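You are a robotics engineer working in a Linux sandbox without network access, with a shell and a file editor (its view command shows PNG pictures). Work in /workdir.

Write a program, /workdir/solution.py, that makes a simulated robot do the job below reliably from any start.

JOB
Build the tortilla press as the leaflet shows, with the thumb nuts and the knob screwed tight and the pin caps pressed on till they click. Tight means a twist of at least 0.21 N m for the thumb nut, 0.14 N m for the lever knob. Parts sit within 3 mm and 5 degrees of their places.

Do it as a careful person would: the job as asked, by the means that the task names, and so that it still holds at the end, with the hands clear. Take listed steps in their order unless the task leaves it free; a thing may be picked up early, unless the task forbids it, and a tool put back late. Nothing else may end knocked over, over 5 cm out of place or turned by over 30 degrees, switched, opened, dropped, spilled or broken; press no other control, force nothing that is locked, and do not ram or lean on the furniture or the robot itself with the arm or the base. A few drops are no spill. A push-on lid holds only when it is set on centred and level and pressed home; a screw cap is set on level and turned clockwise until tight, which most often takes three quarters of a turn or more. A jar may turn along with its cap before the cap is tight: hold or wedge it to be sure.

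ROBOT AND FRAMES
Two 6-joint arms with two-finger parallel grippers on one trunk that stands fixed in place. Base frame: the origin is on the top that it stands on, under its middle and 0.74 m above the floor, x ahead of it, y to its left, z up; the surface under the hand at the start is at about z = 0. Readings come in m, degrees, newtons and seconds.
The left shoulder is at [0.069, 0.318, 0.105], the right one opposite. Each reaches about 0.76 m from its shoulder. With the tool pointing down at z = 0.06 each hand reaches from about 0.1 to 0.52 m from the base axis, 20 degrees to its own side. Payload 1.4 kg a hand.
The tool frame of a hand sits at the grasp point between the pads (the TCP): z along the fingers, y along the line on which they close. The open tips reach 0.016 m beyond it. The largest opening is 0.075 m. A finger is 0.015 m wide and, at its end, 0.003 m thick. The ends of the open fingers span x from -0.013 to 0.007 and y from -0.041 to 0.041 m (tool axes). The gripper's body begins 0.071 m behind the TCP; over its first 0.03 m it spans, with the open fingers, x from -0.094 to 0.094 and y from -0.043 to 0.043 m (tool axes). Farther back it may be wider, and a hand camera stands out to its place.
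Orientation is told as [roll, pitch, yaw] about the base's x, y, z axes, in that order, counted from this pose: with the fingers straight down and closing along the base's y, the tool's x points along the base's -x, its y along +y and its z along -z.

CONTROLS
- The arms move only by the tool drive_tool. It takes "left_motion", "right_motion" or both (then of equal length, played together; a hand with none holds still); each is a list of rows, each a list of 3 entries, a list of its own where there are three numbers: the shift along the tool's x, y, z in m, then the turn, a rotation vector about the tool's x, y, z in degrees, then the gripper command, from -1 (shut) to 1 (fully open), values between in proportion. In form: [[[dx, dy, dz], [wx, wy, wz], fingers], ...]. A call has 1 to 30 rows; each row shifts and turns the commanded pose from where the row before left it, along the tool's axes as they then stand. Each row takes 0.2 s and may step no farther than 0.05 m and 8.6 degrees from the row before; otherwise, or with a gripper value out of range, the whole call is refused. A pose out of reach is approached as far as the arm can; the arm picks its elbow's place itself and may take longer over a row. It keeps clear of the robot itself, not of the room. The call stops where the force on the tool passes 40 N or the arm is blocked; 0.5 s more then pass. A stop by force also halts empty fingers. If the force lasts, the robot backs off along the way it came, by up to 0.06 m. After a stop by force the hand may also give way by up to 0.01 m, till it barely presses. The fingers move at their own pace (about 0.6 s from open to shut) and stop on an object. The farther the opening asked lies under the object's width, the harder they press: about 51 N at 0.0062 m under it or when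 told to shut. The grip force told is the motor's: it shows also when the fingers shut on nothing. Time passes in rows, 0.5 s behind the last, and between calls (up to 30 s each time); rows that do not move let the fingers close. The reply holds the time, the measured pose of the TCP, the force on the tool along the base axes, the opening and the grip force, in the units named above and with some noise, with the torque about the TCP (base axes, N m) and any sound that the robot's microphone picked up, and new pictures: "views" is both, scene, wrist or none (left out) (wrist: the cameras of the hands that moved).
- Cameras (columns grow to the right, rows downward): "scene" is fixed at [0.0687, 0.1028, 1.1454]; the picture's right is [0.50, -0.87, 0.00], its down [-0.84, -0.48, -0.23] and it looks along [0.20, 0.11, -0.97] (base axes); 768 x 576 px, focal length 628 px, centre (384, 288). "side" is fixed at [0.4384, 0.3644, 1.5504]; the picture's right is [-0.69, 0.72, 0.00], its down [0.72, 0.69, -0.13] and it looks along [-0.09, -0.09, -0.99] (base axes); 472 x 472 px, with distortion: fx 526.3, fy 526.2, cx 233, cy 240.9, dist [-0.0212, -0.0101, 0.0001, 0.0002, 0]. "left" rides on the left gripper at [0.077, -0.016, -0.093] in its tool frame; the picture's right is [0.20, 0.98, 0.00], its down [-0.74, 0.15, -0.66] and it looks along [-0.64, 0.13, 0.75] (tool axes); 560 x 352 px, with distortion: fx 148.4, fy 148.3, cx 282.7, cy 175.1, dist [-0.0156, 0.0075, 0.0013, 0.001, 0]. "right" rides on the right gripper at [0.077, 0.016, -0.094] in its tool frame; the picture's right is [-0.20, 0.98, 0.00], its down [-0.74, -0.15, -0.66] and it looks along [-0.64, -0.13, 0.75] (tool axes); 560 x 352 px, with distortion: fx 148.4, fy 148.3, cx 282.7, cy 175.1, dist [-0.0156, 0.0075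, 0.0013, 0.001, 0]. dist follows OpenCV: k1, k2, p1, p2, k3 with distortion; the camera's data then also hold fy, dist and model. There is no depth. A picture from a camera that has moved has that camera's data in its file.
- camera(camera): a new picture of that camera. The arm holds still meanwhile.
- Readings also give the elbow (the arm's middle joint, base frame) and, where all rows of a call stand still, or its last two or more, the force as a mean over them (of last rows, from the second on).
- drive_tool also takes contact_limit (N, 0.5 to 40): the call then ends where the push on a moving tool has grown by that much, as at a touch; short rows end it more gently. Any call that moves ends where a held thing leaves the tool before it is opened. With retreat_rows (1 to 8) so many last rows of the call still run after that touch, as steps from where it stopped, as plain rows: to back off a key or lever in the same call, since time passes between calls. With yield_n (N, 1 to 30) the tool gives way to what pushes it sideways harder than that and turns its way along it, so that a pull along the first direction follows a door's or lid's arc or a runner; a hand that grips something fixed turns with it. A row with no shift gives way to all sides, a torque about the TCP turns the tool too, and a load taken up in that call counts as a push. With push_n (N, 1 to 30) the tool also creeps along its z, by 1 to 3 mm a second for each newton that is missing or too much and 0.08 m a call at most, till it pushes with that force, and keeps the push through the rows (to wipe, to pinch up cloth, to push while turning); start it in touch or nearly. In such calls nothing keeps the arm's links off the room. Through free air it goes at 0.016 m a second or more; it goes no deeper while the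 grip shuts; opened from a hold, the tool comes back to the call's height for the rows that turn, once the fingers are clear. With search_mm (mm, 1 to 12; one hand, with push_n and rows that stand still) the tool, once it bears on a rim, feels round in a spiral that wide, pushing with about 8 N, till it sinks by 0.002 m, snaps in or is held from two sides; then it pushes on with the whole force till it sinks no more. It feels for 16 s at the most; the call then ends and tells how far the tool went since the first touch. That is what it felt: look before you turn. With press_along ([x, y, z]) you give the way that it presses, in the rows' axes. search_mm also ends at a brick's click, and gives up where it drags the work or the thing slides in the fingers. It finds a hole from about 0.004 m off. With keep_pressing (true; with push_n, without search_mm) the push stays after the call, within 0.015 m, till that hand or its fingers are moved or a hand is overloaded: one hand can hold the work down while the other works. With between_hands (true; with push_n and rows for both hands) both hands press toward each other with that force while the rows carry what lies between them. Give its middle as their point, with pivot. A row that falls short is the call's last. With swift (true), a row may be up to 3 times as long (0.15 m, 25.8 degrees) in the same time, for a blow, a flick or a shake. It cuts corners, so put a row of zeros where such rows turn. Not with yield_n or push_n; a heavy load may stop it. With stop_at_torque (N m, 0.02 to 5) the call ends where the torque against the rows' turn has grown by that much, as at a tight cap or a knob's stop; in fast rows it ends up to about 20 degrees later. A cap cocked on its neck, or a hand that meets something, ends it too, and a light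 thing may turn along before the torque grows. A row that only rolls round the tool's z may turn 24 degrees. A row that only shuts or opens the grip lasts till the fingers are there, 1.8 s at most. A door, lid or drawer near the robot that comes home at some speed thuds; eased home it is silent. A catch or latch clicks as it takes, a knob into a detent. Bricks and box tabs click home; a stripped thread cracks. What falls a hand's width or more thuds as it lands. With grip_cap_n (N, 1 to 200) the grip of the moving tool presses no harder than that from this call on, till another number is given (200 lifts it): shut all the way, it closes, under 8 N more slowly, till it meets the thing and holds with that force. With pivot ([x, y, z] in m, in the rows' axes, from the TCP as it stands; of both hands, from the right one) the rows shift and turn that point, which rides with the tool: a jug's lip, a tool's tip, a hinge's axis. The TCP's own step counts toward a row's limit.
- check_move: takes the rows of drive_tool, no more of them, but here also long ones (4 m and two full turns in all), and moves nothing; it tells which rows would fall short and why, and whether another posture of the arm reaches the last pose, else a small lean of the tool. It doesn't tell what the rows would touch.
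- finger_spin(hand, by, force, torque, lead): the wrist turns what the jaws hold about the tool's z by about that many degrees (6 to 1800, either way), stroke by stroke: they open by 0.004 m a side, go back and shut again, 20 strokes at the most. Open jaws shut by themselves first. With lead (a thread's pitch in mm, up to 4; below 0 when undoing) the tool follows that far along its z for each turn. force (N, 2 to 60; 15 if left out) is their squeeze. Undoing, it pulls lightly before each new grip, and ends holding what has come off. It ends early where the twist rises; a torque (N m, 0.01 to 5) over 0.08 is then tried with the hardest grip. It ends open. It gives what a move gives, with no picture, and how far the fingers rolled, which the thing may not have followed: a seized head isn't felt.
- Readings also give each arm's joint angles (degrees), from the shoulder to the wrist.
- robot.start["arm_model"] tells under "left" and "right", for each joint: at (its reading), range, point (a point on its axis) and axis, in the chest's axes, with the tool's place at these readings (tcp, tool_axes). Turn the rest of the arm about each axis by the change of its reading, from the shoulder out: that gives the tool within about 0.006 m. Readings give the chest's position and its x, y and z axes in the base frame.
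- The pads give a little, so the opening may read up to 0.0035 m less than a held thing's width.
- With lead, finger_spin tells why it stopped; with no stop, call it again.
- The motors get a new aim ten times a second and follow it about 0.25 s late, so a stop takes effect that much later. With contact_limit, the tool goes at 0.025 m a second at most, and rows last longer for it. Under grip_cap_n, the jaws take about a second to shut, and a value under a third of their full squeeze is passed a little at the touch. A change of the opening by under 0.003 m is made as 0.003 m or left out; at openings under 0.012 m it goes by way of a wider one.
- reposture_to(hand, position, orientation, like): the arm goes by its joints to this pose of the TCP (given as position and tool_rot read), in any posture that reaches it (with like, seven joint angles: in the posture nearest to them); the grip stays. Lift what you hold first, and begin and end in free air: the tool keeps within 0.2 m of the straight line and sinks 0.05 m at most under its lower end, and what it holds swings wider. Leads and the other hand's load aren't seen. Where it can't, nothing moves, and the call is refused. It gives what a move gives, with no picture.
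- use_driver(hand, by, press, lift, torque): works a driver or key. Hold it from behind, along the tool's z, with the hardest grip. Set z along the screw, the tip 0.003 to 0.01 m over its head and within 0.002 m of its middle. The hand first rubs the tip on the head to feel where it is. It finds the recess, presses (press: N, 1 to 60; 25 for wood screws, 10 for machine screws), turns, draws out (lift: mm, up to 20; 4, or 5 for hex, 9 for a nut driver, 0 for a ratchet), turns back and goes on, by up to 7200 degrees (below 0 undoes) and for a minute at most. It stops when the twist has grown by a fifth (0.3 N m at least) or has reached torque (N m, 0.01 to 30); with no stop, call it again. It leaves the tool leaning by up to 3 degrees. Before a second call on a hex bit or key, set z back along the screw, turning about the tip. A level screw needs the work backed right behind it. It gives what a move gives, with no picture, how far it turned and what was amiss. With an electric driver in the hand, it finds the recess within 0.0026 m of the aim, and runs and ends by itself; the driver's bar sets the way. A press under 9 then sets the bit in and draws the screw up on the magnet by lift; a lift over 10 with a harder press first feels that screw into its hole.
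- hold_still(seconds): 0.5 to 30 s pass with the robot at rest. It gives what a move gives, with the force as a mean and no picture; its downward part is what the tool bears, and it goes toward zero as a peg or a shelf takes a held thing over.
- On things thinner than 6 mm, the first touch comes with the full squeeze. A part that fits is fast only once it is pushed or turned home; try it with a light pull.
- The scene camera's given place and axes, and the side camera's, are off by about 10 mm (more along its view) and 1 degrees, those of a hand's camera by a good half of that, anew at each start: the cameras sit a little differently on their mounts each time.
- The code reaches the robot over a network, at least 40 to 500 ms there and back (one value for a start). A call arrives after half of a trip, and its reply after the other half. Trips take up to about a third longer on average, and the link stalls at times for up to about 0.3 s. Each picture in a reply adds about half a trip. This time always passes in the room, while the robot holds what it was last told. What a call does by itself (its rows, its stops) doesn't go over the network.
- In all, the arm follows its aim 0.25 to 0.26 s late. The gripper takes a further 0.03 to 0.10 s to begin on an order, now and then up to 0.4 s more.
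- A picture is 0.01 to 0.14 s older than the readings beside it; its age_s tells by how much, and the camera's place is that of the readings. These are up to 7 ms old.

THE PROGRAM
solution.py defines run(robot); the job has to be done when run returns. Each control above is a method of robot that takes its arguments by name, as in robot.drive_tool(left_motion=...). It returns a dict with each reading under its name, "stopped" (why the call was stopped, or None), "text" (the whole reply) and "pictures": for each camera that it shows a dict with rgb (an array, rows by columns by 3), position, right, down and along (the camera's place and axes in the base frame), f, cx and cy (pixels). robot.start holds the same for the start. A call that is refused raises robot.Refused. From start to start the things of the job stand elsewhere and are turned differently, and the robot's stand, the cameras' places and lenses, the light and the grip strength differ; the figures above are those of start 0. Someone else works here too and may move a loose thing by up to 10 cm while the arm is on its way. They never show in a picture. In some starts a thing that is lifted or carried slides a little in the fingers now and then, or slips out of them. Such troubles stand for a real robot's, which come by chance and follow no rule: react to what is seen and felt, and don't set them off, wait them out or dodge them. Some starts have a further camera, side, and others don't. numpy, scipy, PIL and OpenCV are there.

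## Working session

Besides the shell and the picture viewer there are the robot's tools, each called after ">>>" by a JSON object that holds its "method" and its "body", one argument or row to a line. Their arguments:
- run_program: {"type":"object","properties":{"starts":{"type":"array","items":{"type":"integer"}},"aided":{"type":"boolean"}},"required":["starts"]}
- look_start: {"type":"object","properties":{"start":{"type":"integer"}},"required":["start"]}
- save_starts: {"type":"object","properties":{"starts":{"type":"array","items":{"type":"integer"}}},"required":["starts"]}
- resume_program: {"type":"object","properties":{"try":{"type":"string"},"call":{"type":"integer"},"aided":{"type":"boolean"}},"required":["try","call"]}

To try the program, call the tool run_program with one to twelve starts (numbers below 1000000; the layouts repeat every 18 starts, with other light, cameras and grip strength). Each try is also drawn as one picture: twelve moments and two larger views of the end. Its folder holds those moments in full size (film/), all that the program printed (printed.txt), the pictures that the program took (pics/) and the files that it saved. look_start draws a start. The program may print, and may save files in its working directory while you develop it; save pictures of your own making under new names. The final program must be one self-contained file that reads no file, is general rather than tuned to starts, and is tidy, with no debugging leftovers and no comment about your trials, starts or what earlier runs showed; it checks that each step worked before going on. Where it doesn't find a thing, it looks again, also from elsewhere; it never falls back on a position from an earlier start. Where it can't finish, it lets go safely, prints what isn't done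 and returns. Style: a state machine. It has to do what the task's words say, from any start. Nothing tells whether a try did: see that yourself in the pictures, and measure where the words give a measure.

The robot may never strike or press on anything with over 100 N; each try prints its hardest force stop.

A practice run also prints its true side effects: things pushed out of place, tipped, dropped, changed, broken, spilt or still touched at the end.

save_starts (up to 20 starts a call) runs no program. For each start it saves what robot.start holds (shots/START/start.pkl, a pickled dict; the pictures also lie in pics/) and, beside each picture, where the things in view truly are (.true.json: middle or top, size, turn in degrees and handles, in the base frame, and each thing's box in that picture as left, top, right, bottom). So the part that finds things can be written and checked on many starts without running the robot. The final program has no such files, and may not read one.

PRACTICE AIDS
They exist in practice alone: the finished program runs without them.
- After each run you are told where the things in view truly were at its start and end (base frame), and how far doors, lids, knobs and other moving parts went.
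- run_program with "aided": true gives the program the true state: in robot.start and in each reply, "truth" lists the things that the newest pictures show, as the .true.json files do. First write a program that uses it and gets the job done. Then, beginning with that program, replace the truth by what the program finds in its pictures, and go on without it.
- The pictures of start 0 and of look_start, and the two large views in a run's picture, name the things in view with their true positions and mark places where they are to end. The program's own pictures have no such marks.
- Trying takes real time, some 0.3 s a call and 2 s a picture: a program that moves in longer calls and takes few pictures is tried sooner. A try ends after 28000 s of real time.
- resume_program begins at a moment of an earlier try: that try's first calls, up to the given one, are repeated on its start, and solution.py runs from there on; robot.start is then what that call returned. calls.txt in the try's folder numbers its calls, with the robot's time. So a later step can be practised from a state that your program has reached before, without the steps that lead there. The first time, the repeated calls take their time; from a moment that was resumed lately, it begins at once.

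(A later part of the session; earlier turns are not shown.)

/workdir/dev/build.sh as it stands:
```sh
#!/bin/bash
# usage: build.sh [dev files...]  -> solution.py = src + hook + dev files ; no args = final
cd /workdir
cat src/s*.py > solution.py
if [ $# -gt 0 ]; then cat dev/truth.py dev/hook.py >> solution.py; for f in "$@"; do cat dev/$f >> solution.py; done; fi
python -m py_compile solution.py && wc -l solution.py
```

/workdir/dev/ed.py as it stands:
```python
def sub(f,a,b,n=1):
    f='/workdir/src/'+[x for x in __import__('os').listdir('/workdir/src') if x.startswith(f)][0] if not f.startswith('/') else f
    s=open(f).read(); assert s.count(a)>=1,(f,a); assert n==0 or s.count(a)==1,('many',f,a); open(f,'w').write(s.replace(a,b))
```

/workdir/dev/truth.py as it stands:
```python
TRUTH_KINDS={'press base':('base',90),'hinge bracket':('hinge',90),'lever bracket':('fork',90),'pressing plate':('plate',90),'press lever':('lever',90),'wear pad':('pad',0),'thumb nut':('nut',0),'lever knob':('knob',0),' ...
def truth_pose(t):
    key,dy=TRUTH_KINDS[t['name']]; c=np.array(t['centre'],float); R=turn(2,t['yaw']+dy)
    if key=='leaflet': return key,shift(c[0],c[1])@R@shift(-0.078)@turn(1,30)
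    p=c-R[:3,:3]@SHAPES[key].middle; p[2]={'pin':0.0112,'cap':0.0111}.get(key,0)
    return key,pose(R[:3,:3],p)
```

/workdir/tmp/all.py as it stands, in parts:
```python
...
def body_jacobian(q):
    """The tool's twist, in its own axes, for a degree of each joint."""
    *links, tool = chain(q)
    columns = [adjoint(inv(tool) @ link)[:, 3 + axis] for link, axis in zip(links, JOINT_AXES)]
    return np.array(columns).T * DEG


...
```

```bash
cd /workdir; cat src/s05*; cat src/s06*
```

```text
# ---------------------------------------------------------------------------------------------
# The arms. Joint angles are the six that move, counted alike for both arms.
# ---------------------------------------------------------------------------------------------

SIDES = {"left": 1, "right": -1}
MOUNTS = {name: shift(0.06, 0.3 * side, 0.105) for name, side in SIDES.items()}
DOWN = np.diag([-1.0, 1.0, -1.0, 1.0])
JOINT_AXES = (2, 1, 1, 1, 2, 0)
LINKS = (shift(), shift(0.02), shift(z=0.264), shift(0.245, 0, 0.06), shift(0.074), shift())
FLANGE = shift(0.1663, 0, -0.044) @ turn(1, 90)
UPPER_ARM, FOREARM, FOREARM_ANGLE = 0.264, np.hypot(0.245, 0.06), np.arctan2(0.06, 0.245)
GRAVITY = -9.81 * Z
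LINK_WEIGHTS = [(1, (0, 0, 0.132), 1.2 * GRAVITY), (2, (0.12, 0, 0.05), 0.9 * GRAVITY),
                (3, (0.06, 0, 0.04), 0.45 * GRAVITY), (4, (0.02, 0, 0), 0.35 * GRAVITY),
                (6, (-0.035, 0, -0.1), 0.7 * GRAVITY)]
NM_PER_DEGREE = np.array([1.4, 1.4, 1.4, 0.175, 0.175, 0.175])
SAG_PER_NM = np.array([0, 0.05, 0.05, 0.45, 0.9, 0.2])
SWIVEL_PLAY = 0.11
CAMERA_AXES = np.array([[0.2024, 0.9793, 0], [-0.7387, 0.1523, -0.6566], [-0.643, 0.1324, 0.7544]])
FULL_OPENING = 0.075
PINCH = np.array([0, 0, 0.01])

# Balls that cover the arm, as (x, y, z, radius) in a link's frame, and those of one finger (mm).
LINK_BALLS = {
    1: [(0, 0, z, 0.05) for z in (0.06, 0.12, 0.18, 0.23)],
    2: [(0, 0, 0, 0.06), (0, 0, 0.055, 0.055)] + [(x, 0, 0.06, 0.045) for x in (0.06, 0.11, 0.16, 0.21)],
    3: [(0, 0, 0, 0.048), (0.03, 0, 0.06, 0.038), (0.074, 0, 0.04, 0.04), (0.074, 0, 0.075, 0.043)],
}
FINGER_BALLS = np.array([
    (x, r, z, r) for z, r, back, count in ((14.4, 1.5, -6.5, 3), (8, 2.1, -11.5, 4), (2, 2.6, -17, 4),
                                           (-5, 3.2, -23.5, 4), (-13, 4, -31, 4), (-23, 6, -41, 4),
                                           (-34, 8.5, -52, 3), (-47, 12, -66, 3), (-62, 12.7, -90, 4))
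    for x in np.linspace(back + r, 6.2 - r, count)]) * MM
PALM_BALLS = np.array(
    [(x, y, -86, 16) for x in (-72, -51, -30, -9) for y in (-31, -10, 10, 31)]
    + [(x, y, z, 4) for x in (-85, 4) for y in (-44, 44) for z in (-75, -97)]
    + [(-86, y, -71, 9) for y in (-34, -17, 0, 17, 34)]) * MM
MOTOR_BALLS = np.array([(-44, 0, z, 34) for z in (-110, -135, -160, -185)]) * MM


def chain(q):
    """The frames of the six links and of the tool in the arm's foot; q may be a stack."""
    q = np.asarray(q, float)
    frames, T = [], np.eye(4)
    for i, (link, axis) in enumerate(zip(LINKS, JOINT_AXES)):
        T = T @ link @ turn(axis, q[..., i])
        frames.append(T)
    return frames + [T @ FLANGE]


def shoulder_and_elbow(out, up):
    """The two angles (radians) that bring the forearm's end there; NaN where it is too far."""
    far = np.hypot(out, up)
    with np.errstate(invalid="ignore"):
        shoulder = np.arccos((UPPER_ARM ** 2 + far ** 2 - FOREARM ** 2) / (2 * UPPER_ARM * far))
        elbow = np.arccos((UPPER_ARM ** 2 + FOREARM ** 2 - far ** 2) / (2 * UPPER_ARM * FOREARM))
    return np.arctan2(out, up) - shoulder, np.pi / 2 - elbow + FOREARM_ANGLE


def unchain(T):
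    """The joint angles for tool poses given in the arm's foot."""
    wrist = T @ inv(FLANGE)
    x, y, z = np.moveaxis(wrist[..., :3, 3], -1, 0)
    swivel = np.arctan2(y, x)
    M = turn(2, -swivel / DEG) @ wrist
    pitch = np.arctan2(-M[..., 2, 0], M[..., 0, 0])
    pitch = np.where(pitch < -np.pi / 2, pitch + 2 * np.pi, pitch)
    shoulder, elbow = shoulder_and_elbow(np.hypot(x, y) - 0.02 - 0.074 * np.cos(pitch),
                                         z + 0.074 * np.sin(pitch))
    return np.stack([swivel, shoulder, elbow, pitch - shoulder - elbow,
                     np.arcsin(np.clip(M[..., 1, 0], -1, 1)),
                     np.arctan2(-M[..., 1, 2], M[..., 1, 1])], -1) / DEG


def body_jacobian(q):
    """The tool's twist, in its own axes, for a degree of each joint."""
    *links, tool = chain(q)
    columns = [adjoint(inv(tool) @ link)[:, 3 + axis] for link, axis in zip(links, JOINT_AXES)]
    return np.array(columns).T * DEG


def joint_torques(q, forces):
    """The joints' torques under forces, each a link's number, a point in it and a vector."""
    frames = chain(q)
    torques = np.zeros(np.shape(q))
    for link, centre, force in forces:
        point = apply(frames[link], centre)
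        for joint in range(min(link + 1, 6)):
            (x, y, z), axis = (point - frames[joint][..., :3, 3]).T, frames[joint][..., :3, JOINT_AXES[joint]].T
            torques[..., joint] += (axis[0] * (y * force[2] - z * force[1]) + axis[1] * (z * force[0] - x * force[2])
                                    + axis[2] * (x * force[1] - y * force[0])).T
    return torques


class Joints(Frame):
    """The tool in the arm's foot: the read angles plus their offsets, sag and gear play."""

    def __init__(self, belief, foot, q):
        self.offsets, self.sag = np.zeros(6), SAG_PER_NM.copy()
        self.q, self.play, self.load = q, 0.0, []
        deviations = np.r_[0.5, 1, 1.5, 2.5, 2, 3.5, SAG_PER_NM * 0.3 + 0.005]
        super().__init__(belief, foot, None, np.diag(deviations ** 2))
        self.move_to(q)

    def bend(self, q):
        return self.offsets + self.sag * joint_torques(q, LINK_WEIGHTS + self.load) + np.eye(6)[0] * self.play

    def own_jacobian(self):
        J = body_jacobian(self.q + self.bend(self.q))
        return np.c_[J, J * joint_torques(self.q, LINK_WEIGHTS + self.load)]

    def correct(self, error):
        self.offsets, self.sag = self.offsets + error[:6], self.sag + error[6:]
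        self.move_to(self.q)

    def move_to(self, q):
        self.play = np.clip(self.play - (q[0] - self.q[0]), -SWIVEL_PLAY, SWIVEL_PLAY)
        self.q = q
        self.local = chain(q + self.bend(q))[-1]


class Arm:
    def __init__(self, belief, name, reply):
        self.name, self.side, self.mount = name, SIDES[name], MOUNTS[name]
        self.low = np.array([-160.5 - 12.5 * self.side, -88, -68, -88, -88, -118])
        self.high = np.array([160.5 - 12.5 * self.side, 118, 85, 88, 88, 118])
        self.aim = self.read_angles(reply)
        self.foot = Frame(belief, None, self.mount, spread((7, 7, 3), (0.7, 0.7, 0.5)))
        self.joints = Joints(belief, self.foot, self.aim)
        self.tool = Frame(belief, self.joints, shift(), spread((0.2, 0.2, 0.4), 0.08))
        self.hand = Frame(belief, self.tool, shift(), spread(0.4, 0.12))
        axes = CAMERA_AXES * np.array([[self.side, 1, 1], [1, self.side, 1], [1, self.side, 1]])
        seat = pose(Rotation.from_matrix(axes.T).as_matrix(), (0.0777, -0.016 * self.side, -0.0943))
        self.camera = Frame(belief, self.hand, seat, spread((3.5, 4.5, 9), 0.4))
        self.lens = Picture(reply["pictures"][name])
        self.opening = self.width = reply[name + "_width"]
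        self.held, self.mishaps = None, []
        self.aim_known = False
        self.bias = np.zeros(6)
        self.finger_fits = 0

    @property
    def q(self):
        return self.joints.q

    def read_angles(self, reply):
        roll, pitch, yaw = reply[self.name + "_tool_rot"]
        T = shift(*reply[self.name + "_position"]) @ turn(2, yaw) @ turn(1, pitch) @ turn(0, roll) @ DOWN
        q = unchain(inv(self.mount) @ T)
        if not np.isfinite(q).all():
            a, s = reply[self.name + "_joint angles"], -self.side
            q = np.array([s * a[0], a[1], a[3] - 90, a[4], -s * (a[5] - 90), s * a[6]])
        return q

    def take_reading(self, reply):
        q = self.read_angles(reply)
        moved = np.abs(q - self.q)
        self.width = reply[self.name + "_width"]
        self.joints.move_to(q)
        if moved.max() > 0.12:
            keep = np.exp(-moved.max() / 15 - 0.03)
            swivel = body_jacobian(q)[:, 0] * min(moved[0], 0.06)
            self.hand.local = twist(untwist(self.hand.local) * keep)
            self.hand.blur(spread(0.4, 0.12) * (1 - keep ** 2) + np.outer(swivel, swivel) * keep, keep)

    @contextmanager
    def supposing(self, q):
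        """Believes for a while that the arm stands at other joint angles."""
        joints = self.joints
        before = joints.q, joints.play, joints.local
        joints.move_to(q)
        yield
        joints.q, joints.play, joints.local = before

    def as_read(self, q):
        """The tool pose that the robot reads, and is told, for joint angles."""
        return self.mount @ chain(q)[-1]

    def command(self, q, push=None):
        """The aim that brings the soft joints to q under their load, pushing with a force if told."""
        aim = q + self.bias - joint_torques(q, self.joints.load) / NM_PER_DEGREE
        if push is not None:
            aim += joint_torques(q, [(6, PINCH, push)]) * (1 / NM_PER_DEGREE + self.joints.sag)
        return aim

    def frames(self, q):
        """Where the links and the hand truly are at read joint angles."""
        frames = [self.foot.pose @ T for T in chain(q + self.joints.bend(q))]
        return frames[:-1] + [frames[-1] @ self.tool.local @ self.hand.local]

    def solve(self, T):
        """The read joint angles that put the hand truly at T; NaN where it is out of reach."""
        true = unchain(inv(self.foot.pose) @ T @ inv(self.tool.local @ self.hand.local))
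        return true - self.joints.bend(true - self.joints.offsets)

    def slack(self, q):
        """How many degrees the joints stay inside their limits."""
        return np.nan_to_num(np.minimum(q - self.low, self.high - q).min(-1), nan=-99)

    def hand_balls(self, opening):
        """The balls that cover the hand; the palm's come first."""
        lens = self.camera.local[:3, 3] - self.camera.local[:3, 2] * 0.011
        stalk = [np.r_[lens + share * ((-0.044, 0, -0.12) - lens), 0.009] for share in (0.22, 0.4, 0.58)]
        finger = FINGER_BALLS + (0, opening / 2, 0, 0)
        return np.vstack([PALM_BALLS, finger, finger * (1, -1, 1, 1), MOTOR_BALLS, np.r_[lens, 0.024], stalk])

    def balls(self, q, opening):
        """Centres and radii of the balls that cover the arm; the links' come first."""
        frames = self.frames(q)
        groups = [(frames[i], np.array(balls)) for i, balls in LINK_BALLS.items()]
        groups.append((frames[-1], self.hand_balls(opening)))
        return (np.concatenate([apply(T, balls[:, :3]) for T, balls in groups], -2),
                np.concatenate([balls[:, 3] for _, balls in groups]))


# ---------------------------------------------------------------------------------------------
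# Keeping clear of things
# ---------------------------------------------------------------------------------------------

SIGHT = 0.04
ROOMY = 0.015
JOINT_PACE = np.array([1.6, 1.6, 1.3, 1, 1, 1])
WALL_WAYS = np.array([X, Y, -Y])
LINK_BALL_COUNT = sum(map(len, LINK_BALLS.values()))


def shape_distance(shape, points):
    """How far points, given in a shape's frame, lie outside its boxes."""
    nearest = np.full(len(points), np.inf)
    for middle, half, rounding in shape.boxes:
        x, y, z = (np.abs(points - middle) - half + (rounding, rounding, 0)).T
        flat = np.hypot(np.maximum(x, 0), np.maximum(y, 0)) + np.minimum(np.maximum(x, y), 0) - rounding
        outside = np.hypot(np.maximum(flat, 0), np.maximum(z, 0))
        nearest = np.minimum(nearest, outside + np.minimum(np.maximum(flat, z), 0))
    return nearest


def shape_clearance(shape, T, centres, radii):
    """The gap between a shape at T and each of a stack of ball sets, up to SIGHT."""
    gaps = np.full(len(centres), SIGHT)
    local = apply(inv(T), centres)
    beyond = np.abs(local - shape.middle) - (shape.high - shape.low) / 2
    sets, balls = np.nonzero(np.maximum(np.maximum(beyond[..., 0], beyond[..., 1]), beyond[..., 2])
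                             < radii + SIGHT)
    np.minimum.at(gaps, sets, shape_distance(shape, local[sets, balls]) - radii[balls])
    return gaps


class Space:
    """What one arm has to keep clear of.

    solids: (shape, pose) pairs. load: the (shape, pose in the hand) of what is carried.
    walls: how far they stand along WALL_WAYS. other: the other arm's balls.
    """

    def __init__(self, arm, opening, solids, walls, other=None, load=None):
        self.arm, self.opening, self.walls, self.other, self.load = arm, opening, walls, other, load
        self.solids = solids + [(STAND, np.eye(4))]
        self.skeleton = np.vstack([apply(T, shape.skeleton) for shape, T in self.solids])

    def clearance(self, qs):
        parts = np.array_split(qs, 1 + len(qs) // 250)
        return np.concatenate([self.some_clearance(part) for part in parts if len(part)] + [[]])

    def some_clearance(self, qs):
        centres, radii = self.arm.balls(qs, self.opening)
        gaps = np.full(len(qs), SIGHT)
        if self.load:
            shape, seat = self.load
            held = self.arm.frames(qs)[-1] @ seat
            load, none = apply(held, shape.skeleton), np.zeros(len(shape.skeleton))
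            centres, radii = np.concatenate([centres, load], 1), np.r_[radii, none]
            gaps = shape_clearance(STAND, np.eye(4), load, none + ROOMY)
            offsets = self.skeleton - apply(held, shape.middle)[:, None]
            sets, points = np.nonzero((offsets ** 2).sum(-1) < (shape.radius + SIGHT) ** 2)
            local = np.einsum("ni,nij->nj", offsets[sets, points], held[sets, :3, :3]) + shape.middle
            np.minimum.at(gaps, sets, shape_distance(shape, local))
        gaps = np.minimum(gaps, (centres[..., 2] - radii).min(1))
        gaps = np.minimum(gaps, (self.walls - centres @ WALL_WAYS.T - radii[:, None]).min((1, 2)))
        low, high = centres.min((0, 1)) - 0.1, centres.max((0, 1)) + 0.1
        for shape, T in self.solids:
            middle = apply(T, shape.middle)
            if norm(middle - np.clip(middle, low, high)) < shape.radius:
                first = 2 if shape is STAND else 0
                gaps = np.minimum(gaps, shape_clearance(shape, T, centres[:, first:], radii[first:]))
        far_balls = slice(LINK_BALL_COUNT, None)
        for i in range(4):
            own = norm(centres[:, far_balls] - centres[:, i:i + 1]) - radii[far_balls] - radii[i]
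            gaps = np.minimum(gaps, own.min(1))
        if self.other:
            gaps = np.minimum(gaps, ball_clearance(centres, radii, *self.other))
        return gaps

    def zone_gap(self, qs):
        """How far the hand, where it is read to be, keeps from the zones round the arms' feet."""
        balls = self.arm.hand_balls(self.opening)[len(PALM_BALLS):]
        centres = apply(self.arm.as_read(qs), balls[:, :3])
        return np.min([shape_clearance(FOOT_ZONE, mount, centres, balls[:, 3]) for mount in MOUNTS.values()], 0)

    def rate(self, poses, ways, length):
        """A cost for standing at each of poses and leaving it along its way; inf if impossible."""
        distances = (0, 0.004, length / 2, length)
        stops = raised(poses.reshape(-1, 1, 4, 4), distances, np.reshape(ways, (-1, 1, 3)))
        qs = self.arm.solve(stops)
        slack = self.arm.slack(qs).min(1)
        slack[np.nan_to_num(np.abs(np.diff(qs, axis=1)).max((1, 2))) > 30] = -99
        costs = np.full(len(stops), np.inf)
        good = np.flatnonzero(slack > 1.5)
        gaps = self.clearance(qs[good].reshape(-1, 6)).reshape(len(good), len(distances))
        cramped = 3 * (1 - np.minimum(gaps[:, 1:].min(1) / 0.008, 1)) ** 2
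        strained = 2 * (1 - np.minimum(slack[good] / 10, 1)) ** 2 + 0.3 * (qs[good, 0, 5] / 90) ** 2
        barred = 5 * ramp(np.minimum(self.zone_gap(qs[good, 0]), self.zone_gap(qs[good, -1])), 0.02, -0.015)
        costs[good] = np.where(gaps.min(1) > 0.3 * MM, cramped + strained + barred, np.inf)
        for mishap in self.arm.mishaps:
            errors = inv(mishap) @ stops[:, 0]
            costs += 3 * ramp(norm(errors[:, :3, 3]), 0.09, 0.04) * ramp(np.trace(errors, axis1=1, axis2=2), 3.7, 4)
        return costs.reshape(poses.shape[:-2])

    def nudged(self, q, way):
        """Joint angles near q with the hand shifted by about way."""
        for _ in range(3):
            J = body_jacobian(q) * np.r_[1, 1, 1, 0.05, 0.05, 0.05][:, None]
            J[:, (q > self.arm.high - 3) | (q < self.arm.low + 3)] = 0
            wanted = np.r_[way @ chain(q)[-1][:3, :3] / 3, 0, 0, 0]
            q = q + np.linalg.solve(J.T @ J + 2e-7 * np.eye(6), J.T @ wanted)
            q = np.clip(q, self.arm.low + 2, self.arm.high - 2)
        return q

    def route(self, start, goal):
        """A list of joint angles from start to goal through free air, or None."""
        ends = np.array([start, goal])
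        end_gaps, end_zone_gaps = self.clearance(ends) - 0.5 * MM, self.zone_gap(ends) - 1 * MM
        end_points = self.arm.frames(ends)[-1][:, :3, 3]
        if end_gaps[1] < -1.5 * MM:
            return None

        def passable(qs, margin):
            away = norm(self.arm.frames(qs)[-1][:, None, :3, 3] - end_points)
            return ((self.clearance(qs) >= np.minimum((end_gaps + 0.12 * away).min(1), margin))
                    & (self.zone_gap(qs) >= np.minimum((end_zone_gaps + 0.2 * away).min(1), margin + 0.01)))

        line = start + np.outer((0, 0.15, 0.35, 0.5, 0.65, 0.85, 1), goal - start)
        nodes = [self.nudged(q, Z * height) for q in line for height in (0.025, 0.055, 0.09, 0.14, 0.2)]
        nodes += [self.nudged(q, np.r_[aside, height]) for q in ends[np.minimum(end_gaps, end_zone_gaps) < ROOMY]
                  for far in (0.045, 0.1) for aside in disc(far, corners=8) for height in (0.006, 0.04)]
        random = np.random.default_rng(0)
        for margin, extra in ((ROOMY, 0), (ROOMY / 2, 60), (ROOMY / 3, 200), (ROOMY / 6, 200), (ROOMY / 20, 0)):
            scattered = np.array(nodes)[random.integers(len(nodes), size=extra)]
            scattered = scattered + random.normal(0, 1, (extra, 6)) * (12, 12, 12, 18, 18, 25)
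            vias = np.vstack([nodes, scattered[self.arm.slack(scattered) > 2]])
            path = self.search(np.vstack([ends, vias[passable(vias, margin)]]),
                               lambda qs: passable(qs, margin).all())
            if path is not None:
                return path
        return None

    def search(self, nodes, passable):
        """The shortest passable way from the first node to the second; edges are tried lazily."""
        heights = self.arm.frames(nodes)[-1][:, 2, 3]
        lengths = norm((nodes[:, None] - nodes) * JOINT_PACE)
        costs = lengths ** 1.1 * (1 + (8 if self.load else 1) * np.maximum.outer(heights, heights)) + 15
        tried = np.zeros(costs.shape, bool)
        for _ in range(150):
            before = dijkstra(costs, indices=0, return_predecessors=True)[1]
            if before[1] < 0:
                return None
            order = [1]
            while order[0] != 0:
                order.insert(0, before[order[0]])
            for a, b in zip(order, order[1:]):
                if not tried[a, b]:
                    tried[a, b] = tried[b, a] = True
                    if not passable(np.linspace(nodes[a], nodes[b], int(lengths[a, b] / 2) + 3)):
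                        costs[a, b] = costs[b, a] = 0
                        break
            else:
                return nodes[order]
        return None


def ball_clearance(centres, radii, others, other_radii):
    """The gap between each of a stack of ball sets and one further set, up to SIGHT."""
    gaps = np.full(len(centres), SIGHT)
    low = (others - other_radii[:, None]).min(0) - SIGHT
    high = (others + other_radii[:, None]).max(0) + SIGHT
    sets, balls = np.nonzero(norm(centres - np.clip(centres, low, high)) < radii)
    if len(sets):
        between_balls = cdist(centres[sets, balls], others) - other_radii
        np.minimum.at(gaps, sets, between_balls.min(1) - radii[balls])
    return gaps
```

```bash
cd /workdir; grep -n "arm\.low\|arm\.high\|self\.low\b\|self\.high\b\|\.slack" src/s0[5-9]* src/s1*; cat dev/t_plan.py | head -60; cat src/s08*
```

```text
src/s05_arm.py:125:        self.low = np.array([-160.5 - 12.5 * self.side, -88, -68, -88, -88, -118])
src/s05_arm.py:126:        self.high = np.array([160.5 - 12.5 * self.side, 118, 85, 88, 88, 118])
src/s05_arm.py:198:        return np.nan_to_num(np.minimum(q - self.low, self.high - q).min(-1), nan=-99)
src/s06_space.py:90:        slack = self.arm.slack(qs).min(1)
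src/s06_space.py:108:            J[:, (q > self.arm.high - 3) | (q < self.arm.low + 3)] = 0
src/s06_space.py:111:            q = np.clip(q, self.arm.low + 2, self.arm.high - 2)
src/s06_space.py:135:            vias = np.vstack([nodes, scattered[self.arm.slack(scattered) > 2]])
src/s08_rig.py:93:        if not np.all(arm.slack(q) > -1):
src/s09_search.py:453:        good, space = np.flatnonzero(arm.slack(qs) > 4), self.space(arm, FULL_OPENING)
src/s09_search.py:471:        qs = qs[arm.slack(qs) > 4][:400]
src/s10_plan.py:27:    return 2 * (lead / 0.1) ** 2 + 5 * ramp(arm.slack(aims), 2, -4)
src/s10_plan.py:164:            slack = np.minimum(*(arm.slack(unchain(into @ shift(z=z) @ tools) - arm.joints.offsets)
src/s10_plan.py:188:        costs = np.where((arm.slack(arm.solve(poses)) > 8) & (poses[..., 2, 2] < -0.4), costs[:, None], np.inf)
src/s10_plan.py:216:        qs = qs[arm.slack(qs) > 10][:300]
src/s10_plan.py:219:        in_reach = other.slack(other.solve((arm.frames(qs)[-1] @ thing.local)[:, None, None] @ grips)) > 8
src/s11_skills.py:81:        reached = np.cumprod(arm.slack(qs) > 0, 1) > 0
from t_s2 import *
def world(s):
    rig=Hands(Fake(load_start(s))); truth=load_truth(s); b=[T for k,T in truth if k=='base'][0]
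    truth.append(('leaflet',shift(b[0,3]+0.24,b[1,3])@turn(1,30)))
    for k,T in truth:
        t=next((t for t in rig.missing if t.kind==k),None)
        if t: rig.missing.remove(t); t.put(None,T,spread(1,1)); rig.things.append(t)
    rig.walls=np.array([b[0,3]+0.35,b[1,3]+0.68,0.68-b[1,3]]); rig.park=lambda a:None; rig.set_fingers=lambda a,o:None; return rig
def lean(T): return np.degrees(np.arccos(-T[2,2]))
if __name__=='__main__':
  for s in map(int,sys.argv[1:]):
    rig=world(s); fitted={'base':next(t for t in rig.things if t.kind=='base')}; out=[]; t0=time.time()
    for st in LEAFLET:
        T=fitted[st.anchor].pose@st.seat; loose=[t for t in rig.things if t.kind==st.kind and t not in fitted.values()]
        pin=fitted[st.name[:-3]+'pin'] if st.kind=='cap' else None; o=st.kind+':'
        try:
            for n in range(3):
                P0={t:t.pose for t in loose}; m=rig.plan_move(loose,T,pin); m.thing.local=m.place; o+=f"{'~' if m.is_relay else ''}{m.arm.name[0].upper()}{m.cost:.1f}"+('/' if m.way[2]<0.999 else ''); g=rig.space(m.arm,HANDLING[st.kind].width+WIDE).zone_gap(m.arm.solve(raised(P0[m.thing]@m.grip,np.array([0,HOVER]),m.way))).min(); o+=f'<{g/MM:.0f}>' if g<0.022 else ''
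                if not m.is_relay: break
            th=m.thing; th.local=T
        except Trouble: o+='FAIL'; th=loose[0]; th.local=T
        fitted[st.name]=th
        if st.kind in SCREWED:
            try: p=rig.plan_strokes(th,T); o+=f"({p.arm.name[0]}{p.sweep}@{lean(p.grip):.0f})"
            except Trouble: o+='(NOTURN)'
        out.append(o)
    print(s,f'{time.time()-t0:.0f}s',*out,flush=True)
# ---------------------------------------------------------------------------------------------
# Moving and looking
# ---------------------------------------------------------------------------------------------

SHUT = 0.0
STICTION = np.array([0.7, 1.3, 0.9, 1.5, 1.5, 1.5])
FADING = np.linspace(1, 0, 14) * np.resize((1, -1), 14)
GOOD_FIT = 0.2


def quiet_dither(q):
    """A joint wiggle that frees every joint from its friction and moves the TCP least."""
    wiggles = grid(*[(1, -1)] * 6) * STICTION
    motion = wiggles @ body_jacobian(q).T * (1, 1, 1, 0.03, 0.03, 0.03)
    return wiggles[norm(motion).argmin()]


def rows_for(arm, plan):
    """The robot's rows for a list of (aim, opening), from the arm's present aim."""
    poses = arm.as_read(np.array([arm.aim] + [aim for aim, _ in plan]))
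    steps = [untwist(inv(a) @ b) for a, b in zip(poses, poses[1:])]
    return [[step[:3].tolist(), (step[3:] / DEG).tolist(), float(np.clip(2 * opening / FULL_OPENING - 1, -1, 1))]
            for step, (_, opening) in zip(steps, plan)]


class Rig:
    """The robot and what it believes about the room."""

    def __init__(self, robot):
        self.robot, self.reply = robot, robot.start
        self.belief = Belief()
        self.arms = [Arm(self.belief, name, robot.start) for name in SIDES]
        self.things, self.snaps = [], 0
        balls = [arm.balls(arm.q, arm.width) for arm in self.arms]
        self.walls = np.max([(centres @ WALL_WAYS.T + radii[:, None]).max(0) for centres, radii in balls], 0)

    def other(self, arm):
        return self.arms[arm is self.arms[0]]

    def space(self, arm, opening=None, without=(), carrying=True):
        other = self.other(arm)
        solids = [(t.shape, t.pose) for t in self.things if t is not arm.held and t not in without]
        load = (arm.held.shape, arm.held.local) if arm.held and carrying else None
        opening = arm.width if opening is None else opening
        return Space(arm, opening, solids, self.walls, other.balls(other.q, other.width), load)

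    def call(self, control, **arguments):
        try:
            self.reply = getattr(self.robot, control)(**arguments)
        except self.robot.Refused as refusal:
            raise Trouble(f"{control} was refused: {refusal}")
        self.snaps += "snap" in self.reply["text"]
        for arm in self.arms:
            arm.take_reading(self.reply)
        return self.reply

    def permits(self, arm, qs):
        """Asks the robot whether it would take a hand through these joint angles."""
        rows = rows_for(arm, [(q, arm.opening) for q in qs])
        return "fall short" not in self.robot.check_move(**{arm.name + "_motion": rows})["text"]

    def drive(self, plans, **options):
        """Plays (aim, opening) lists, one for each arm given. Tells why it stopped, if it did."""
        count = max(map(len, plans.values()))
        for first in range(0, count, 30):
            motions = {}
            for arm, plan in plans.items():
                part = (plan + plan[-1:] * (count - len(plan)))[first:first + 30]
                motions[arm.name + "_motion"] = rows_for(arm, part)
                arm.aim, arm.opening = part[-1]
            reply = self.call("drive_tool", **motions, **options)
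            stopped = reply["stopped"] or ("as far as the arm can" in reply["text"] and "it fell short")
            if stopped:
                for arm in plans:
                    arm.aim, arm.aim_known = arm.q, False
                return stopped
        return None

    def rows_through(self, arm, qs, stride, start=None):
        """A plan through joint angles in steps of at most stride (m), from the present aim."""
        plan, last = [], arm.aim if start is None else start
        for q in qs:
            fine = np.linspace(last, arm.command(q), 9)
            tools = chain(fine)[-1]
            steps = np.array([apart(a, b) for a, b in zip(tools, tools[1:])]).max(0) * 8
            count = int(np.ceil(max(steps[0] / stride, steps[1] / min(8.2, stride * 400), 1e-6)))
            plan += [(aim, arm.opening) for aim in np.linspace(last, fine[-1], count + 1)[1:]]
            last = fine[-1]
        return plan

    def reach(self, arm, T):
        q = arm.solve(T)
        if not np.all(arm.slack(q) > -1):
            raise Trouble(f"the {arm.name} hand cannot reach there")
        return q

    def line(self, arm, T):
        """Joint angles along the straight way from where the hand is to T."""
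        count = 1 + int(apart(arm.hand.pose, T)[0] / 0.015)
        return self.reach(arm, between(arm.hand.pose, T, np.arange(1, count + 1) / count))

    def slide(self, arm, T, stride=0.01, **options):
        return self.drive({arm: self.rows_through(arm, self.line(arm, T), stride)}, **options)

    def set_fingers(self, arm, opening):
        if self.drive({arm: [(arm.aim, opening)] * 2}):
            raise Trouble("the fingers were stopped")

    def resume_aim(self, arm):
        """Tells the arm a pose outright, so that the relative rows start from a known one."""
        arm.bias = np.zeros(6)
        q = arm.command(arm.q)
        T = arm.as_read(q)
        angles = Rotation.from_matrix((T @ DOWN)[:3, :3]).as_euler("xyz", degrees=True)
        with suppress(Trouble):
            self.call("reposture_to", hand=arm.name, position=T[:3, 3].tolist(), orientation=angles.tolist(),
                      like=list(self.reply[arm.name + "_joint angles"]))
            arm.aim, arm.aim_known = q, True

    def travel(self, arm, q, opening=None):
        """Goes to joint angles through free air; the fingers close at once, or open once there is room."""
        if not arm.aim_known or np.abs(arm.bias).max() > 1:
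            self.resume_aim(arm)
        space = self.space(arm, None if opening is None else min(opening, arm.width))
        path = space.route(arm.q, q)
        if path is None:
            arm.mishaps.append(arm.frames(q)[-1])
            raise Trouble(f"no free way for the {arm.name} arm")
        plan = [(arm.aim, arm.opening)]
        for a, b in zip(path, path[1:]):
            pieces = np.linspace(a, b, 2 + int(norm((b - a) * JOINT_PACE) / 22))
            gaps = space.clearance(np.linspace(a, b, 3 * len(pieces) - 2))
            for i, piece in enumerate(pieces[1:]):
                stride = np.clip(0.012 + gaps[3 * i:3 * i + 4].min(), 0.015, 0.035 if arm.held else 0.048)
                plan += self.rows_through(arm, [piece], stride, plan[-1][0])
        if opening is not None:
            aims = np.array([aim for aim, _ in plan])
            cramped = (opening > arm.width + 1 * MM) & (self.space(arm, opening).clearance(aims) < 0.006)
            first = np.flatnonzero(cramped).max(initial=-3) + 3
            plan[first:] = [(aim, opening) for aim in aims[min(first, len(aims) - 1):]]
        stopped = self.drive({arm: plan})
        if stopped or np.abs(arm.q - q).max() > 10:
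            arm.aim_known = False
            raise Trouble(f"the {arm.name} arm did not get through: {stopped}")

    def miss(self, arm, T):
        """How far the hand is from T; with a part in it, how far across its way that part's keys are."""
        if arm.held is None:
            return max(apart(arm.hand.pose, T)[0], apart(arm.hand.pose, T)[1] * 0.5 * MM)
        how, error = HANDLING[arm.held.kind], inv(T @ arm.held.local) @ arm.held.pose
        misses = (apply(error, how.keys) - how.keys) * how.weights
        return max(norm(misses).max(), apart(arm.hand.pose, T)[1] * 0.5 * MM)

    def settle(self, arm, T, tolerance, tries=5):
        """Brings the hand to rest at T nearby, wiggling the joints out of their friction."""
        q = self.reach(arm, T)
        for _ in range(tries):
            if self.miss(arm, T) < tolerance:
                return True
            wiggle = quiet_dither(q)
            plan = self.rows_through(arm, self.line(arm, T), 0.01)[:-1]
            if self.drive({arm: plan + [(arm.command(q) + wiggle * share, arm.opening) for share in FADING]}):
                raise Trouble(f"the {arm.name} hand met something")
            arm.bias = np.clip(arm.bias + 0.8 * (q - arm.q), -4, 4)
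        return self.miss(arm, T) < tolerance

    def screen(self, viewer, but=()):
        """A test for which points, given in a camera's frame, are hidden from it or nearly so."""
        into = inv(viewer.pose)
        solids = [(t.shape, into @ t.pose) for t in self.things if t not in but] + [(SEEN_STAND, into)]
        centres, radii = [], []
        for arm in self.arms:
            own = arm.camera is viewer
            balls = arm.balls(arm.q, arm.width)
            centres.append(apply(into, balls[0][:LINK_BALL_COUNT if own else None]))
            radii.append(balls[1][:LINK_BALL_COUNT if own else None])
            if own and arm.hand not in but:
                hand = into @ arm.hand.pose
                solids += [(FINGERS[s], hand @ shift(y=s * arm.width / 2)) for s in (-1, 1)] + [(PALM, hand)]
        centres, radii = np.vstack(centres), np.concatenate(radii)
        solids = [(shape, inv(T), apply(T, shape.middle), shape.radius + 0.002) for shape, T in solids]

        def hidden(points):
            far = norm(points)
            along = np.clip(points @ centres.T / far[:, None], 0, far[:, None])
            mask = ((centres ** 2).sum(1) - 2 * along * (points @ centres.T) / far[:, None] + along ** 2
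                    < radii ** 2).any(1)
            for shape, U, middle, radius in solids:
                ahead = points @ middle / far
                near = ~mask & (middle @ middle - ahead ** 2 < radius ** 2) & (ahead - radius < far)
                if near.any():
                    mask[near] = shape.hides(U[:3, 3], apply(U, points[near]), 1 * MM)
            return mask
        return hidden

    def leeway(self, thing):
        """How a thing may have moved unnoticed: in the fingers, or where it stands loose."""
        for arm in self.arms:
            if arm.held is thing:
                swing = 4 if thing.shape.radius > 0.03 else 0.3
                return thing.looseness((2.5, 0.2, 2.5), (0.4, swing, 0.4), arm.hand.pose @ shift(z=0.008))
        if thing.parent is None:
            return thing.looseness((2, 2, 0.1), (0.05, 0.05, 12 if thing.kind == "cap" else 1.5))
        return None

    def may_have_swung(self, thing):
        return thing.kind in SWIVELLING and self.belief.relation(thing.parent, thing)[2][5, 5] > (0.3 * DEG) ** 2

    def assembly(self, thing):
        """A thing with all that is fitted to it and has not swung, and their shape as one."""
        members = [thing]
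        for member in members:
            members += [t for t in self.things if t.parent is member and not self.may_have_swung(t)]
        if len(members) == 1:
            return members, thing.shape
        shape = Shape()
        for member in members:
            shape.join(member.shape, inv(thing.pose) @ member.pose)
        return members, shape.done()

    def observe(self, picture, viewer, thing, leeway=None, plausible=lambda T: True):
        """Fits a thing, with all that is fitted to it, where it is expected; believes a good fit."""
        members, shape = self.assembly(thing)
        T, _, prior = self.belief.relation(viewer, thing)
        hidden = self.screen(viewer, members)
        fit, looser = fit_shape(picture, shape, T, prior, hidden), np.zeros((6, 6))
        for freedom, margin in () if leeway is None else ((leeway, 0.01), (12 * leeway, 0.05)):
            moved = fit_shape(picture, shape, T, prior + freedom, hidden)
            if moved and moved.score > GOOD_FIT and moved.size > 25 and plausible(T @ twist(moved.offset)):
                gain = (moved.score - (fit.score if fit else 0) - margin) * moved.size
                before, after = (painted_share(picture, thing.guise, U, hidden) for U in (T, T @ twist(moved.offset)))
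                if gain > 3 and after > before - 0.2 and evidence(moved, prior + freedom) > evidence(moved, prior) + 2:
                    fit, looser = moved, freedom
        if fit is None or fit.score < GOOD_FIT or fit.size < 15 or not plausible(T @ twist(fit.offset)):
            return None
        thing.blur(looser)
        self.belief.absorb(viewer, thing, fit)
        return fit

    def picture(self, camera):
        return Picture(self.robot.camera(camera=camera)["pictures"][camera])

    def wrist_picture(self, arm):
        """A picture from a hand that has come to rest; the first ones also tell how its camera sits."""
        for _ in range(4):
            before = arm.hand.pose
            self.drive({arm: [(arm.aim, arm.opening)]}, views="wrist")
            if apart(before, arm.hand.pose)[0] < 2 * MM:
                break
        picture = Picture(self.reply["pictures"][arm.name])
        if arm.finger_fits < 5 and arm.held is None:
            T, _, prior = self.belief.relation(arm.camera, arm.hand)
            fit = fit_shape(picture, draw_finger_lines(arm.side, arm.width), T, prior,
                            self.screen(arm.camera, [arm.hand]))
            if fit and fit.score > 0.35:
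                self.belief.absorb(arm.camera, arm.hand, fit)
                arm.finger_fits += 1
        return picture
```

```bash
cd /workdir/dev; export OMP_NUM_THREADS=1; bash build.sh >/dev/null; (time python t_plan.py 0 1 2 3 4 5 6 7 8 > ../tmp/plan_a0.txt) 2>&1 | grep real & (python t_plan.py 9 10 11 12 13 14 15 16 17 > ../tmp/plan_a1.txt); wait; cat ../tmp/plan_a0.txt ../tmp/plan_a1.txt
```

```text
real	1m0.842s
0 7s fork:L4.0/ hinge:L3.4 nut:L0.0(l132@18) nut:L0.0(l144@18) nut:L0.0(l180@9) nut:R1.2<20>(l180@9) plate:L0.0/ pin:L0.5 cap:R7.3 pad:L0.1 lever:L1.2 pin:L0.4 cap:R3.4 knob:L0.1(l132@30)
1 11s fork:R0.1 hinge:R0.1 nut:R0.0(r144@18) nut:R0.0(r144@18) nut:R0.1/(r180@9) nut:R0.2<20>(r180@9) plate:~L0.8R0.2 pin:R0.3 cap:R3.4 pad:~R5.5<-2>R0.1<21> lever:~R2.1R0.5 pin:R0.2 cap:R2.0 knob:R0.1(r144@30)
2 6s fork:L0.2 hinge:~L1.2/L3.4 nut:L0.1(l120@27) nut:L0.0(l156@18) nut:L0.0(l180@9) nut:R0.7(l144@18) plate:L0.1 pin:L0.6 cap:R5.9 pad:R2.6 lever:L0.2 pin:L0.6 cap:R2.0 knob:~R1.1L0.4(l132@30)
3 5s fork:L0.7 hinge:L0.3 nut:L0.1(l108@27) nut:L0.0(l156@18) nut:L0.0(l180@9) nut:R0.7(l180@9) plate:~L0.7L0.1 pin:L0.7 cap:R5.2 pad:L0.2 lever:R3.2 pin:L0.8 cap:R1.7 knob:L0.4(l144@30)
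4 6s fork:L0.6 hinge:L3.7 nut:R0.0(r84@9) nut:L0.0(l132@9) nut:L0.0(l180@9) nut:R0.2(r132@27) plate:L0.3 pin:L0.7 cap:R4.8 pad:R0.3 lever:~R1.3R0.8 pin:L1.2 cap:R1.9 knob:L0.4(l108@30)
5 8s fork:R0.1 hinge:L0.6<18> nut:R0.0(r108@0) nut:L0.0(l108@0) nut:L0.0(l180@9) nut:R1.0(r180@9) plate:~L0.7L0.4 pin:L1.2 cap:R4.1 pad:~R1.5/R0.2 lever:R0.7 pin:L0.9 cap:R2.9 knob:R0.8(r132@37)
6 5s fork:R0.1 hinge:R0.5 nut:R0.0(r132@9) nut:L0.0(l84@9) nut:L0.2(l132@27) nut:R0.2(r180@9) plate:L2.5/ pin:L1.1 cap:R3.2 pad:R0.2 lever:~R0.8R0.4 pin:L0.9 cap:R2.2 knob:R0.4(r108@30)
7 5s fork:L0.2 hinge:L0.3<19> nut:L0.1(l108@27) nut:L0.0(l156@18) nut:L0.0(l180@9) nut:L0.2(l180@9) plate:L0.1 pin:L0.6 cap:R5.3 pad:L1.1 lever:R3.1 pin:L0.8 cap:R2.3 knob:L0.2/(l132@30)
8 7s fork:L0.2 hinge:L0.3 nut:L0.0(l120@18) nut:L0.0(l156@18) nut:L0.0(l180@9) nut:L0.0(l180@9) plate:~L3.0L0.1 pin:L0.4 cap:R6.0 pad:~R0.6L0.2 lever:~L4.1L0.6 pin:L0.3 cap:R5.1 knob:L0.1(l132@15)
9 6s fork:R0.6 hinge:L0.2 nut:R0.1(r84@9) nut:L0.0(l132@9) nut:L0.1(l180@9) nut:R0.4(l168@9) plate:L0.8 pin:L0.6 cap:R4.6 pad:L0.4 lever:R1.3 pin:L1.0 cap:R1.9 knob:R0.7(l132@30)
10 7s fork:R0.2 hinge:R0.1 nut:R0.0(r132@9) nut:L0.0(l84@9) nut:L0.2(l132@27) nut:R0.0(r180@9) plate:L5.5 pin:L1.2 cap:R3.2 pad:R0.1 lever:R0.2 pin:L0.9 cap:R2.0 knob:R0.4(r108@30)
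11 9s fork:L0.8 hinge:L0.2 nut:L0.1(l120@27) nut:L0.0(l156@18) nut:L0.0(l180@9) nut:L0.4(l168@9) plate:L0.5 pin:L0.5 cap:R5.3 pad:L0.2 lever:~R0.7L0.2 pin:L0.6 cap:R1.7 knob:L0.2(l132@30)
12 7s fork:R0.3 hinge:L3.6 nut:R0.0(r132@9) nut:L0.1(l108@0) nut:R0.2(l132@18) nut:R0.2(r180@9) plate:L0.4 pin:L1.3 cap:R3.8 pad:R0.1 lever:R3.6 pin:R1.0/ cap:R2.3 knob:R0.8(r120@30)
13 7s fork:R0.3 hinge:L0.3 nut:R0.0(r108@0) nut:L0.0(l132@9) nut:L0.0(l180@9) nut:R0.6<18>(r180@9) plate:L0.1 pin:L1.1 cap:R4.1 pad:R0.1 lever:R0.6 pin:L1.0 cap:R1.9 knob:R0.4(l132@30)
14 10s fork:L0.1 hinge:L0.3 nut:L0.1(l144@27) nut:L0.1(l156@18) nut:L0.1(l180@9) nut:L1.4<15>(l180@9) plate:L0.0 pin:L0.4 cap:R6.4 pad:L0.1 lever:~R1.3/L0.2 pin:L0.3 cap:~L3.4R3.3 knob:L0.1(l132@30)
15 6s fork:R0.4 hinge:L3.9 nut:R0.0(r132@9) nut:L0.0(l108@0) nut:L0.0(l180@9) nut:R0.0(r180@9) plate:L0.4 pin:L1.1 cap:R3.6 pad:R0.2 lever:R0.3 pin:L0.9 cap:R2.5 knob:R0.5(r132@30)
16 5s fork:R0.3 hinge:R0.2 nut:R0.0(r132@9) nut:L0.0(l84@9) nut:R0.3/(r120@27) nut:R0.3/(r180@9) plate:L4.8 pin:L1.3 cap:R3.7 pad:R0.2 lever:R1.5 pin:R1.0/ cap:R2.2 knob:R0.4(r120@30)
17 5s fork:L0.2 hinge:L0.1 nut:L0.0(l132@18) nut:L0.0(l156@18) nut:L0.1/(l180@9) nut:L0.1(l180@9) plate:L2.0/ pin:L0.4 cap:R5.9 pad:L0.1 lever:L1.2 pin:L0.3 cap:R3.2 knob:L0.4(l132@30)
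```

```bash
cd /workdir/dev; export OMP_NUM_THREADS=1; python - <<'E'
from ed import *
sub('s05','''    1: [(0, 0, z, 0.05) for z in (0.06, 0.12, 0.18, 0.23)],''','''    1: [(0, 0, z, 0.05) for z in (0.06, 0.12, 0.18, 0.23)] + [(0.035, 0, z, 0.045) for z in (0.14, 0.18, 0.22)],''')
sub('s05','''        self.low = np.array([-160.5 - 12.5 * self.side, -88, -68, -88, -88, -118])
        self.high = np.array([160.5 - 12.5 * self.side, 118, 85, 88, 88, 118])
''','''        self.stops = np.array([[-160.5 - 12.5 * self.side, -88, -68, -88, -88, -118],
                               [160.5 - 12.5 * self.side, 118, 85, 88, 88, 118]])
''')
sub('s05','''    def read_angles(self, reply):''','''    @property
    def limits(self):
        """The lowest and highest readings at which the true angles, too, are short of the joints' stops."""
        offsets = self.joints.offsets
        return self.stops - (np.minimum(offsets, 0), np.maximum(offsets, 0))

    def read_angles(self, reply):''')
sub('s05','''        return np.nan_to_num(np.minimum(q - self.low, self.high - q).min(-1), nan=-99)''','''        low, high = self.limits
        return np.nan_to_num(np.minimum(q - low, high - q).min(-1), nan=-99)''')
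sub('s06','''        for _ in range(3):
            J = body_jacobian(q) * np.r_[1, 1, 1, 0.05, 0.05, 0.05][:, None]
            J[:, (q > self.arm.high - 3) | (q < self.arm.low + 3)] = 0''','''        low, high = self.arm.limits
        for _ in range(3):
            J = body_jacobian(q) * np.r_[1, 1, 1, 0.05, 0.05, 0.05][:, None]
            J[:, (q > high - 3) | (q < low + 3)] = 0''')
sub('s06','''np.clip(q, self.arm.low + 2, self.arm.high - 2)''','''np.clip(q, low + 2, high - 2)''')
E
grep -n "\.low\b\|\.high\b" hook.py x16.py replay.py truth.py | head; bash build.sh >/dev/null; (time python t_plan.py 0 1 2 3 4 5 6 7 8 > ../tmp/plan_b0.txt) 2>&1 | grep real & (python t_plan.py 9 10 11 12 13 14 15 16 17 > ../tmp/plan_b1.txt); wait; diff <(cat ../tmp/plan_a?.txt | cut -d' ' -f1,3-) <(cat ../tmp/plan_b?.txt| cut -d' ' -f1,3-)
```

```text
real	1m6.987s
9c9
< 8 fork:L0.2 hinge:L0.3 nut:L0.0(l120@18) nut:L0.0(l156@18) nut:L0.0(l180@9) nut:L0.0(l180@9) plate:~L3.0L0.1 pin:L0.4 cap:R6.0 pad:~R0.6L0.2 lever:~L4.1L0.6 pin:L0.3 cap:R5.1 knob:L0.1(l132@15)
---
> 8 fork:L0.2 hinge:L0.3 nut:L0.0(l120@18) nut:L0.0(l156@18) nut:L0.0(l180@9) nut:L0.0(l180@9) plate:~L3.0L0.1 pin:L0.4 cap:R6.0 pad:~R0.6L0.2 lever:~L6.4L0.6 pin:L0.3 cap:R5.1 knob:L0.1(l132@15)
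18c18
< 17 fork:L0.2 hinge:L0.1 nut:L0.0(l132@18) nut:L0.0(l156@18) nut:L0.1/(l180@9) nut:L0.1(l180@9) plate:L2.0/ pin:L0.4 cap:R5.9 pad:L0.1 lever:L1.2 pin:L0.3 cap:R3.2 knob:L0.4(l132@30)
---
> 17 fork:L0.2 hinge:L0.1 nut:L0.0(l132@18) nut:L0.0(l156@18) nut:L0.1(l180@9) nut:L0.2(l180@9) plate:L2.0/ pin:L0.4 cap:R5.9 pad:L0.1 lever:L1.2 pin:L0.3 cap:R3.2 knob:L0.4(l132@30)
```

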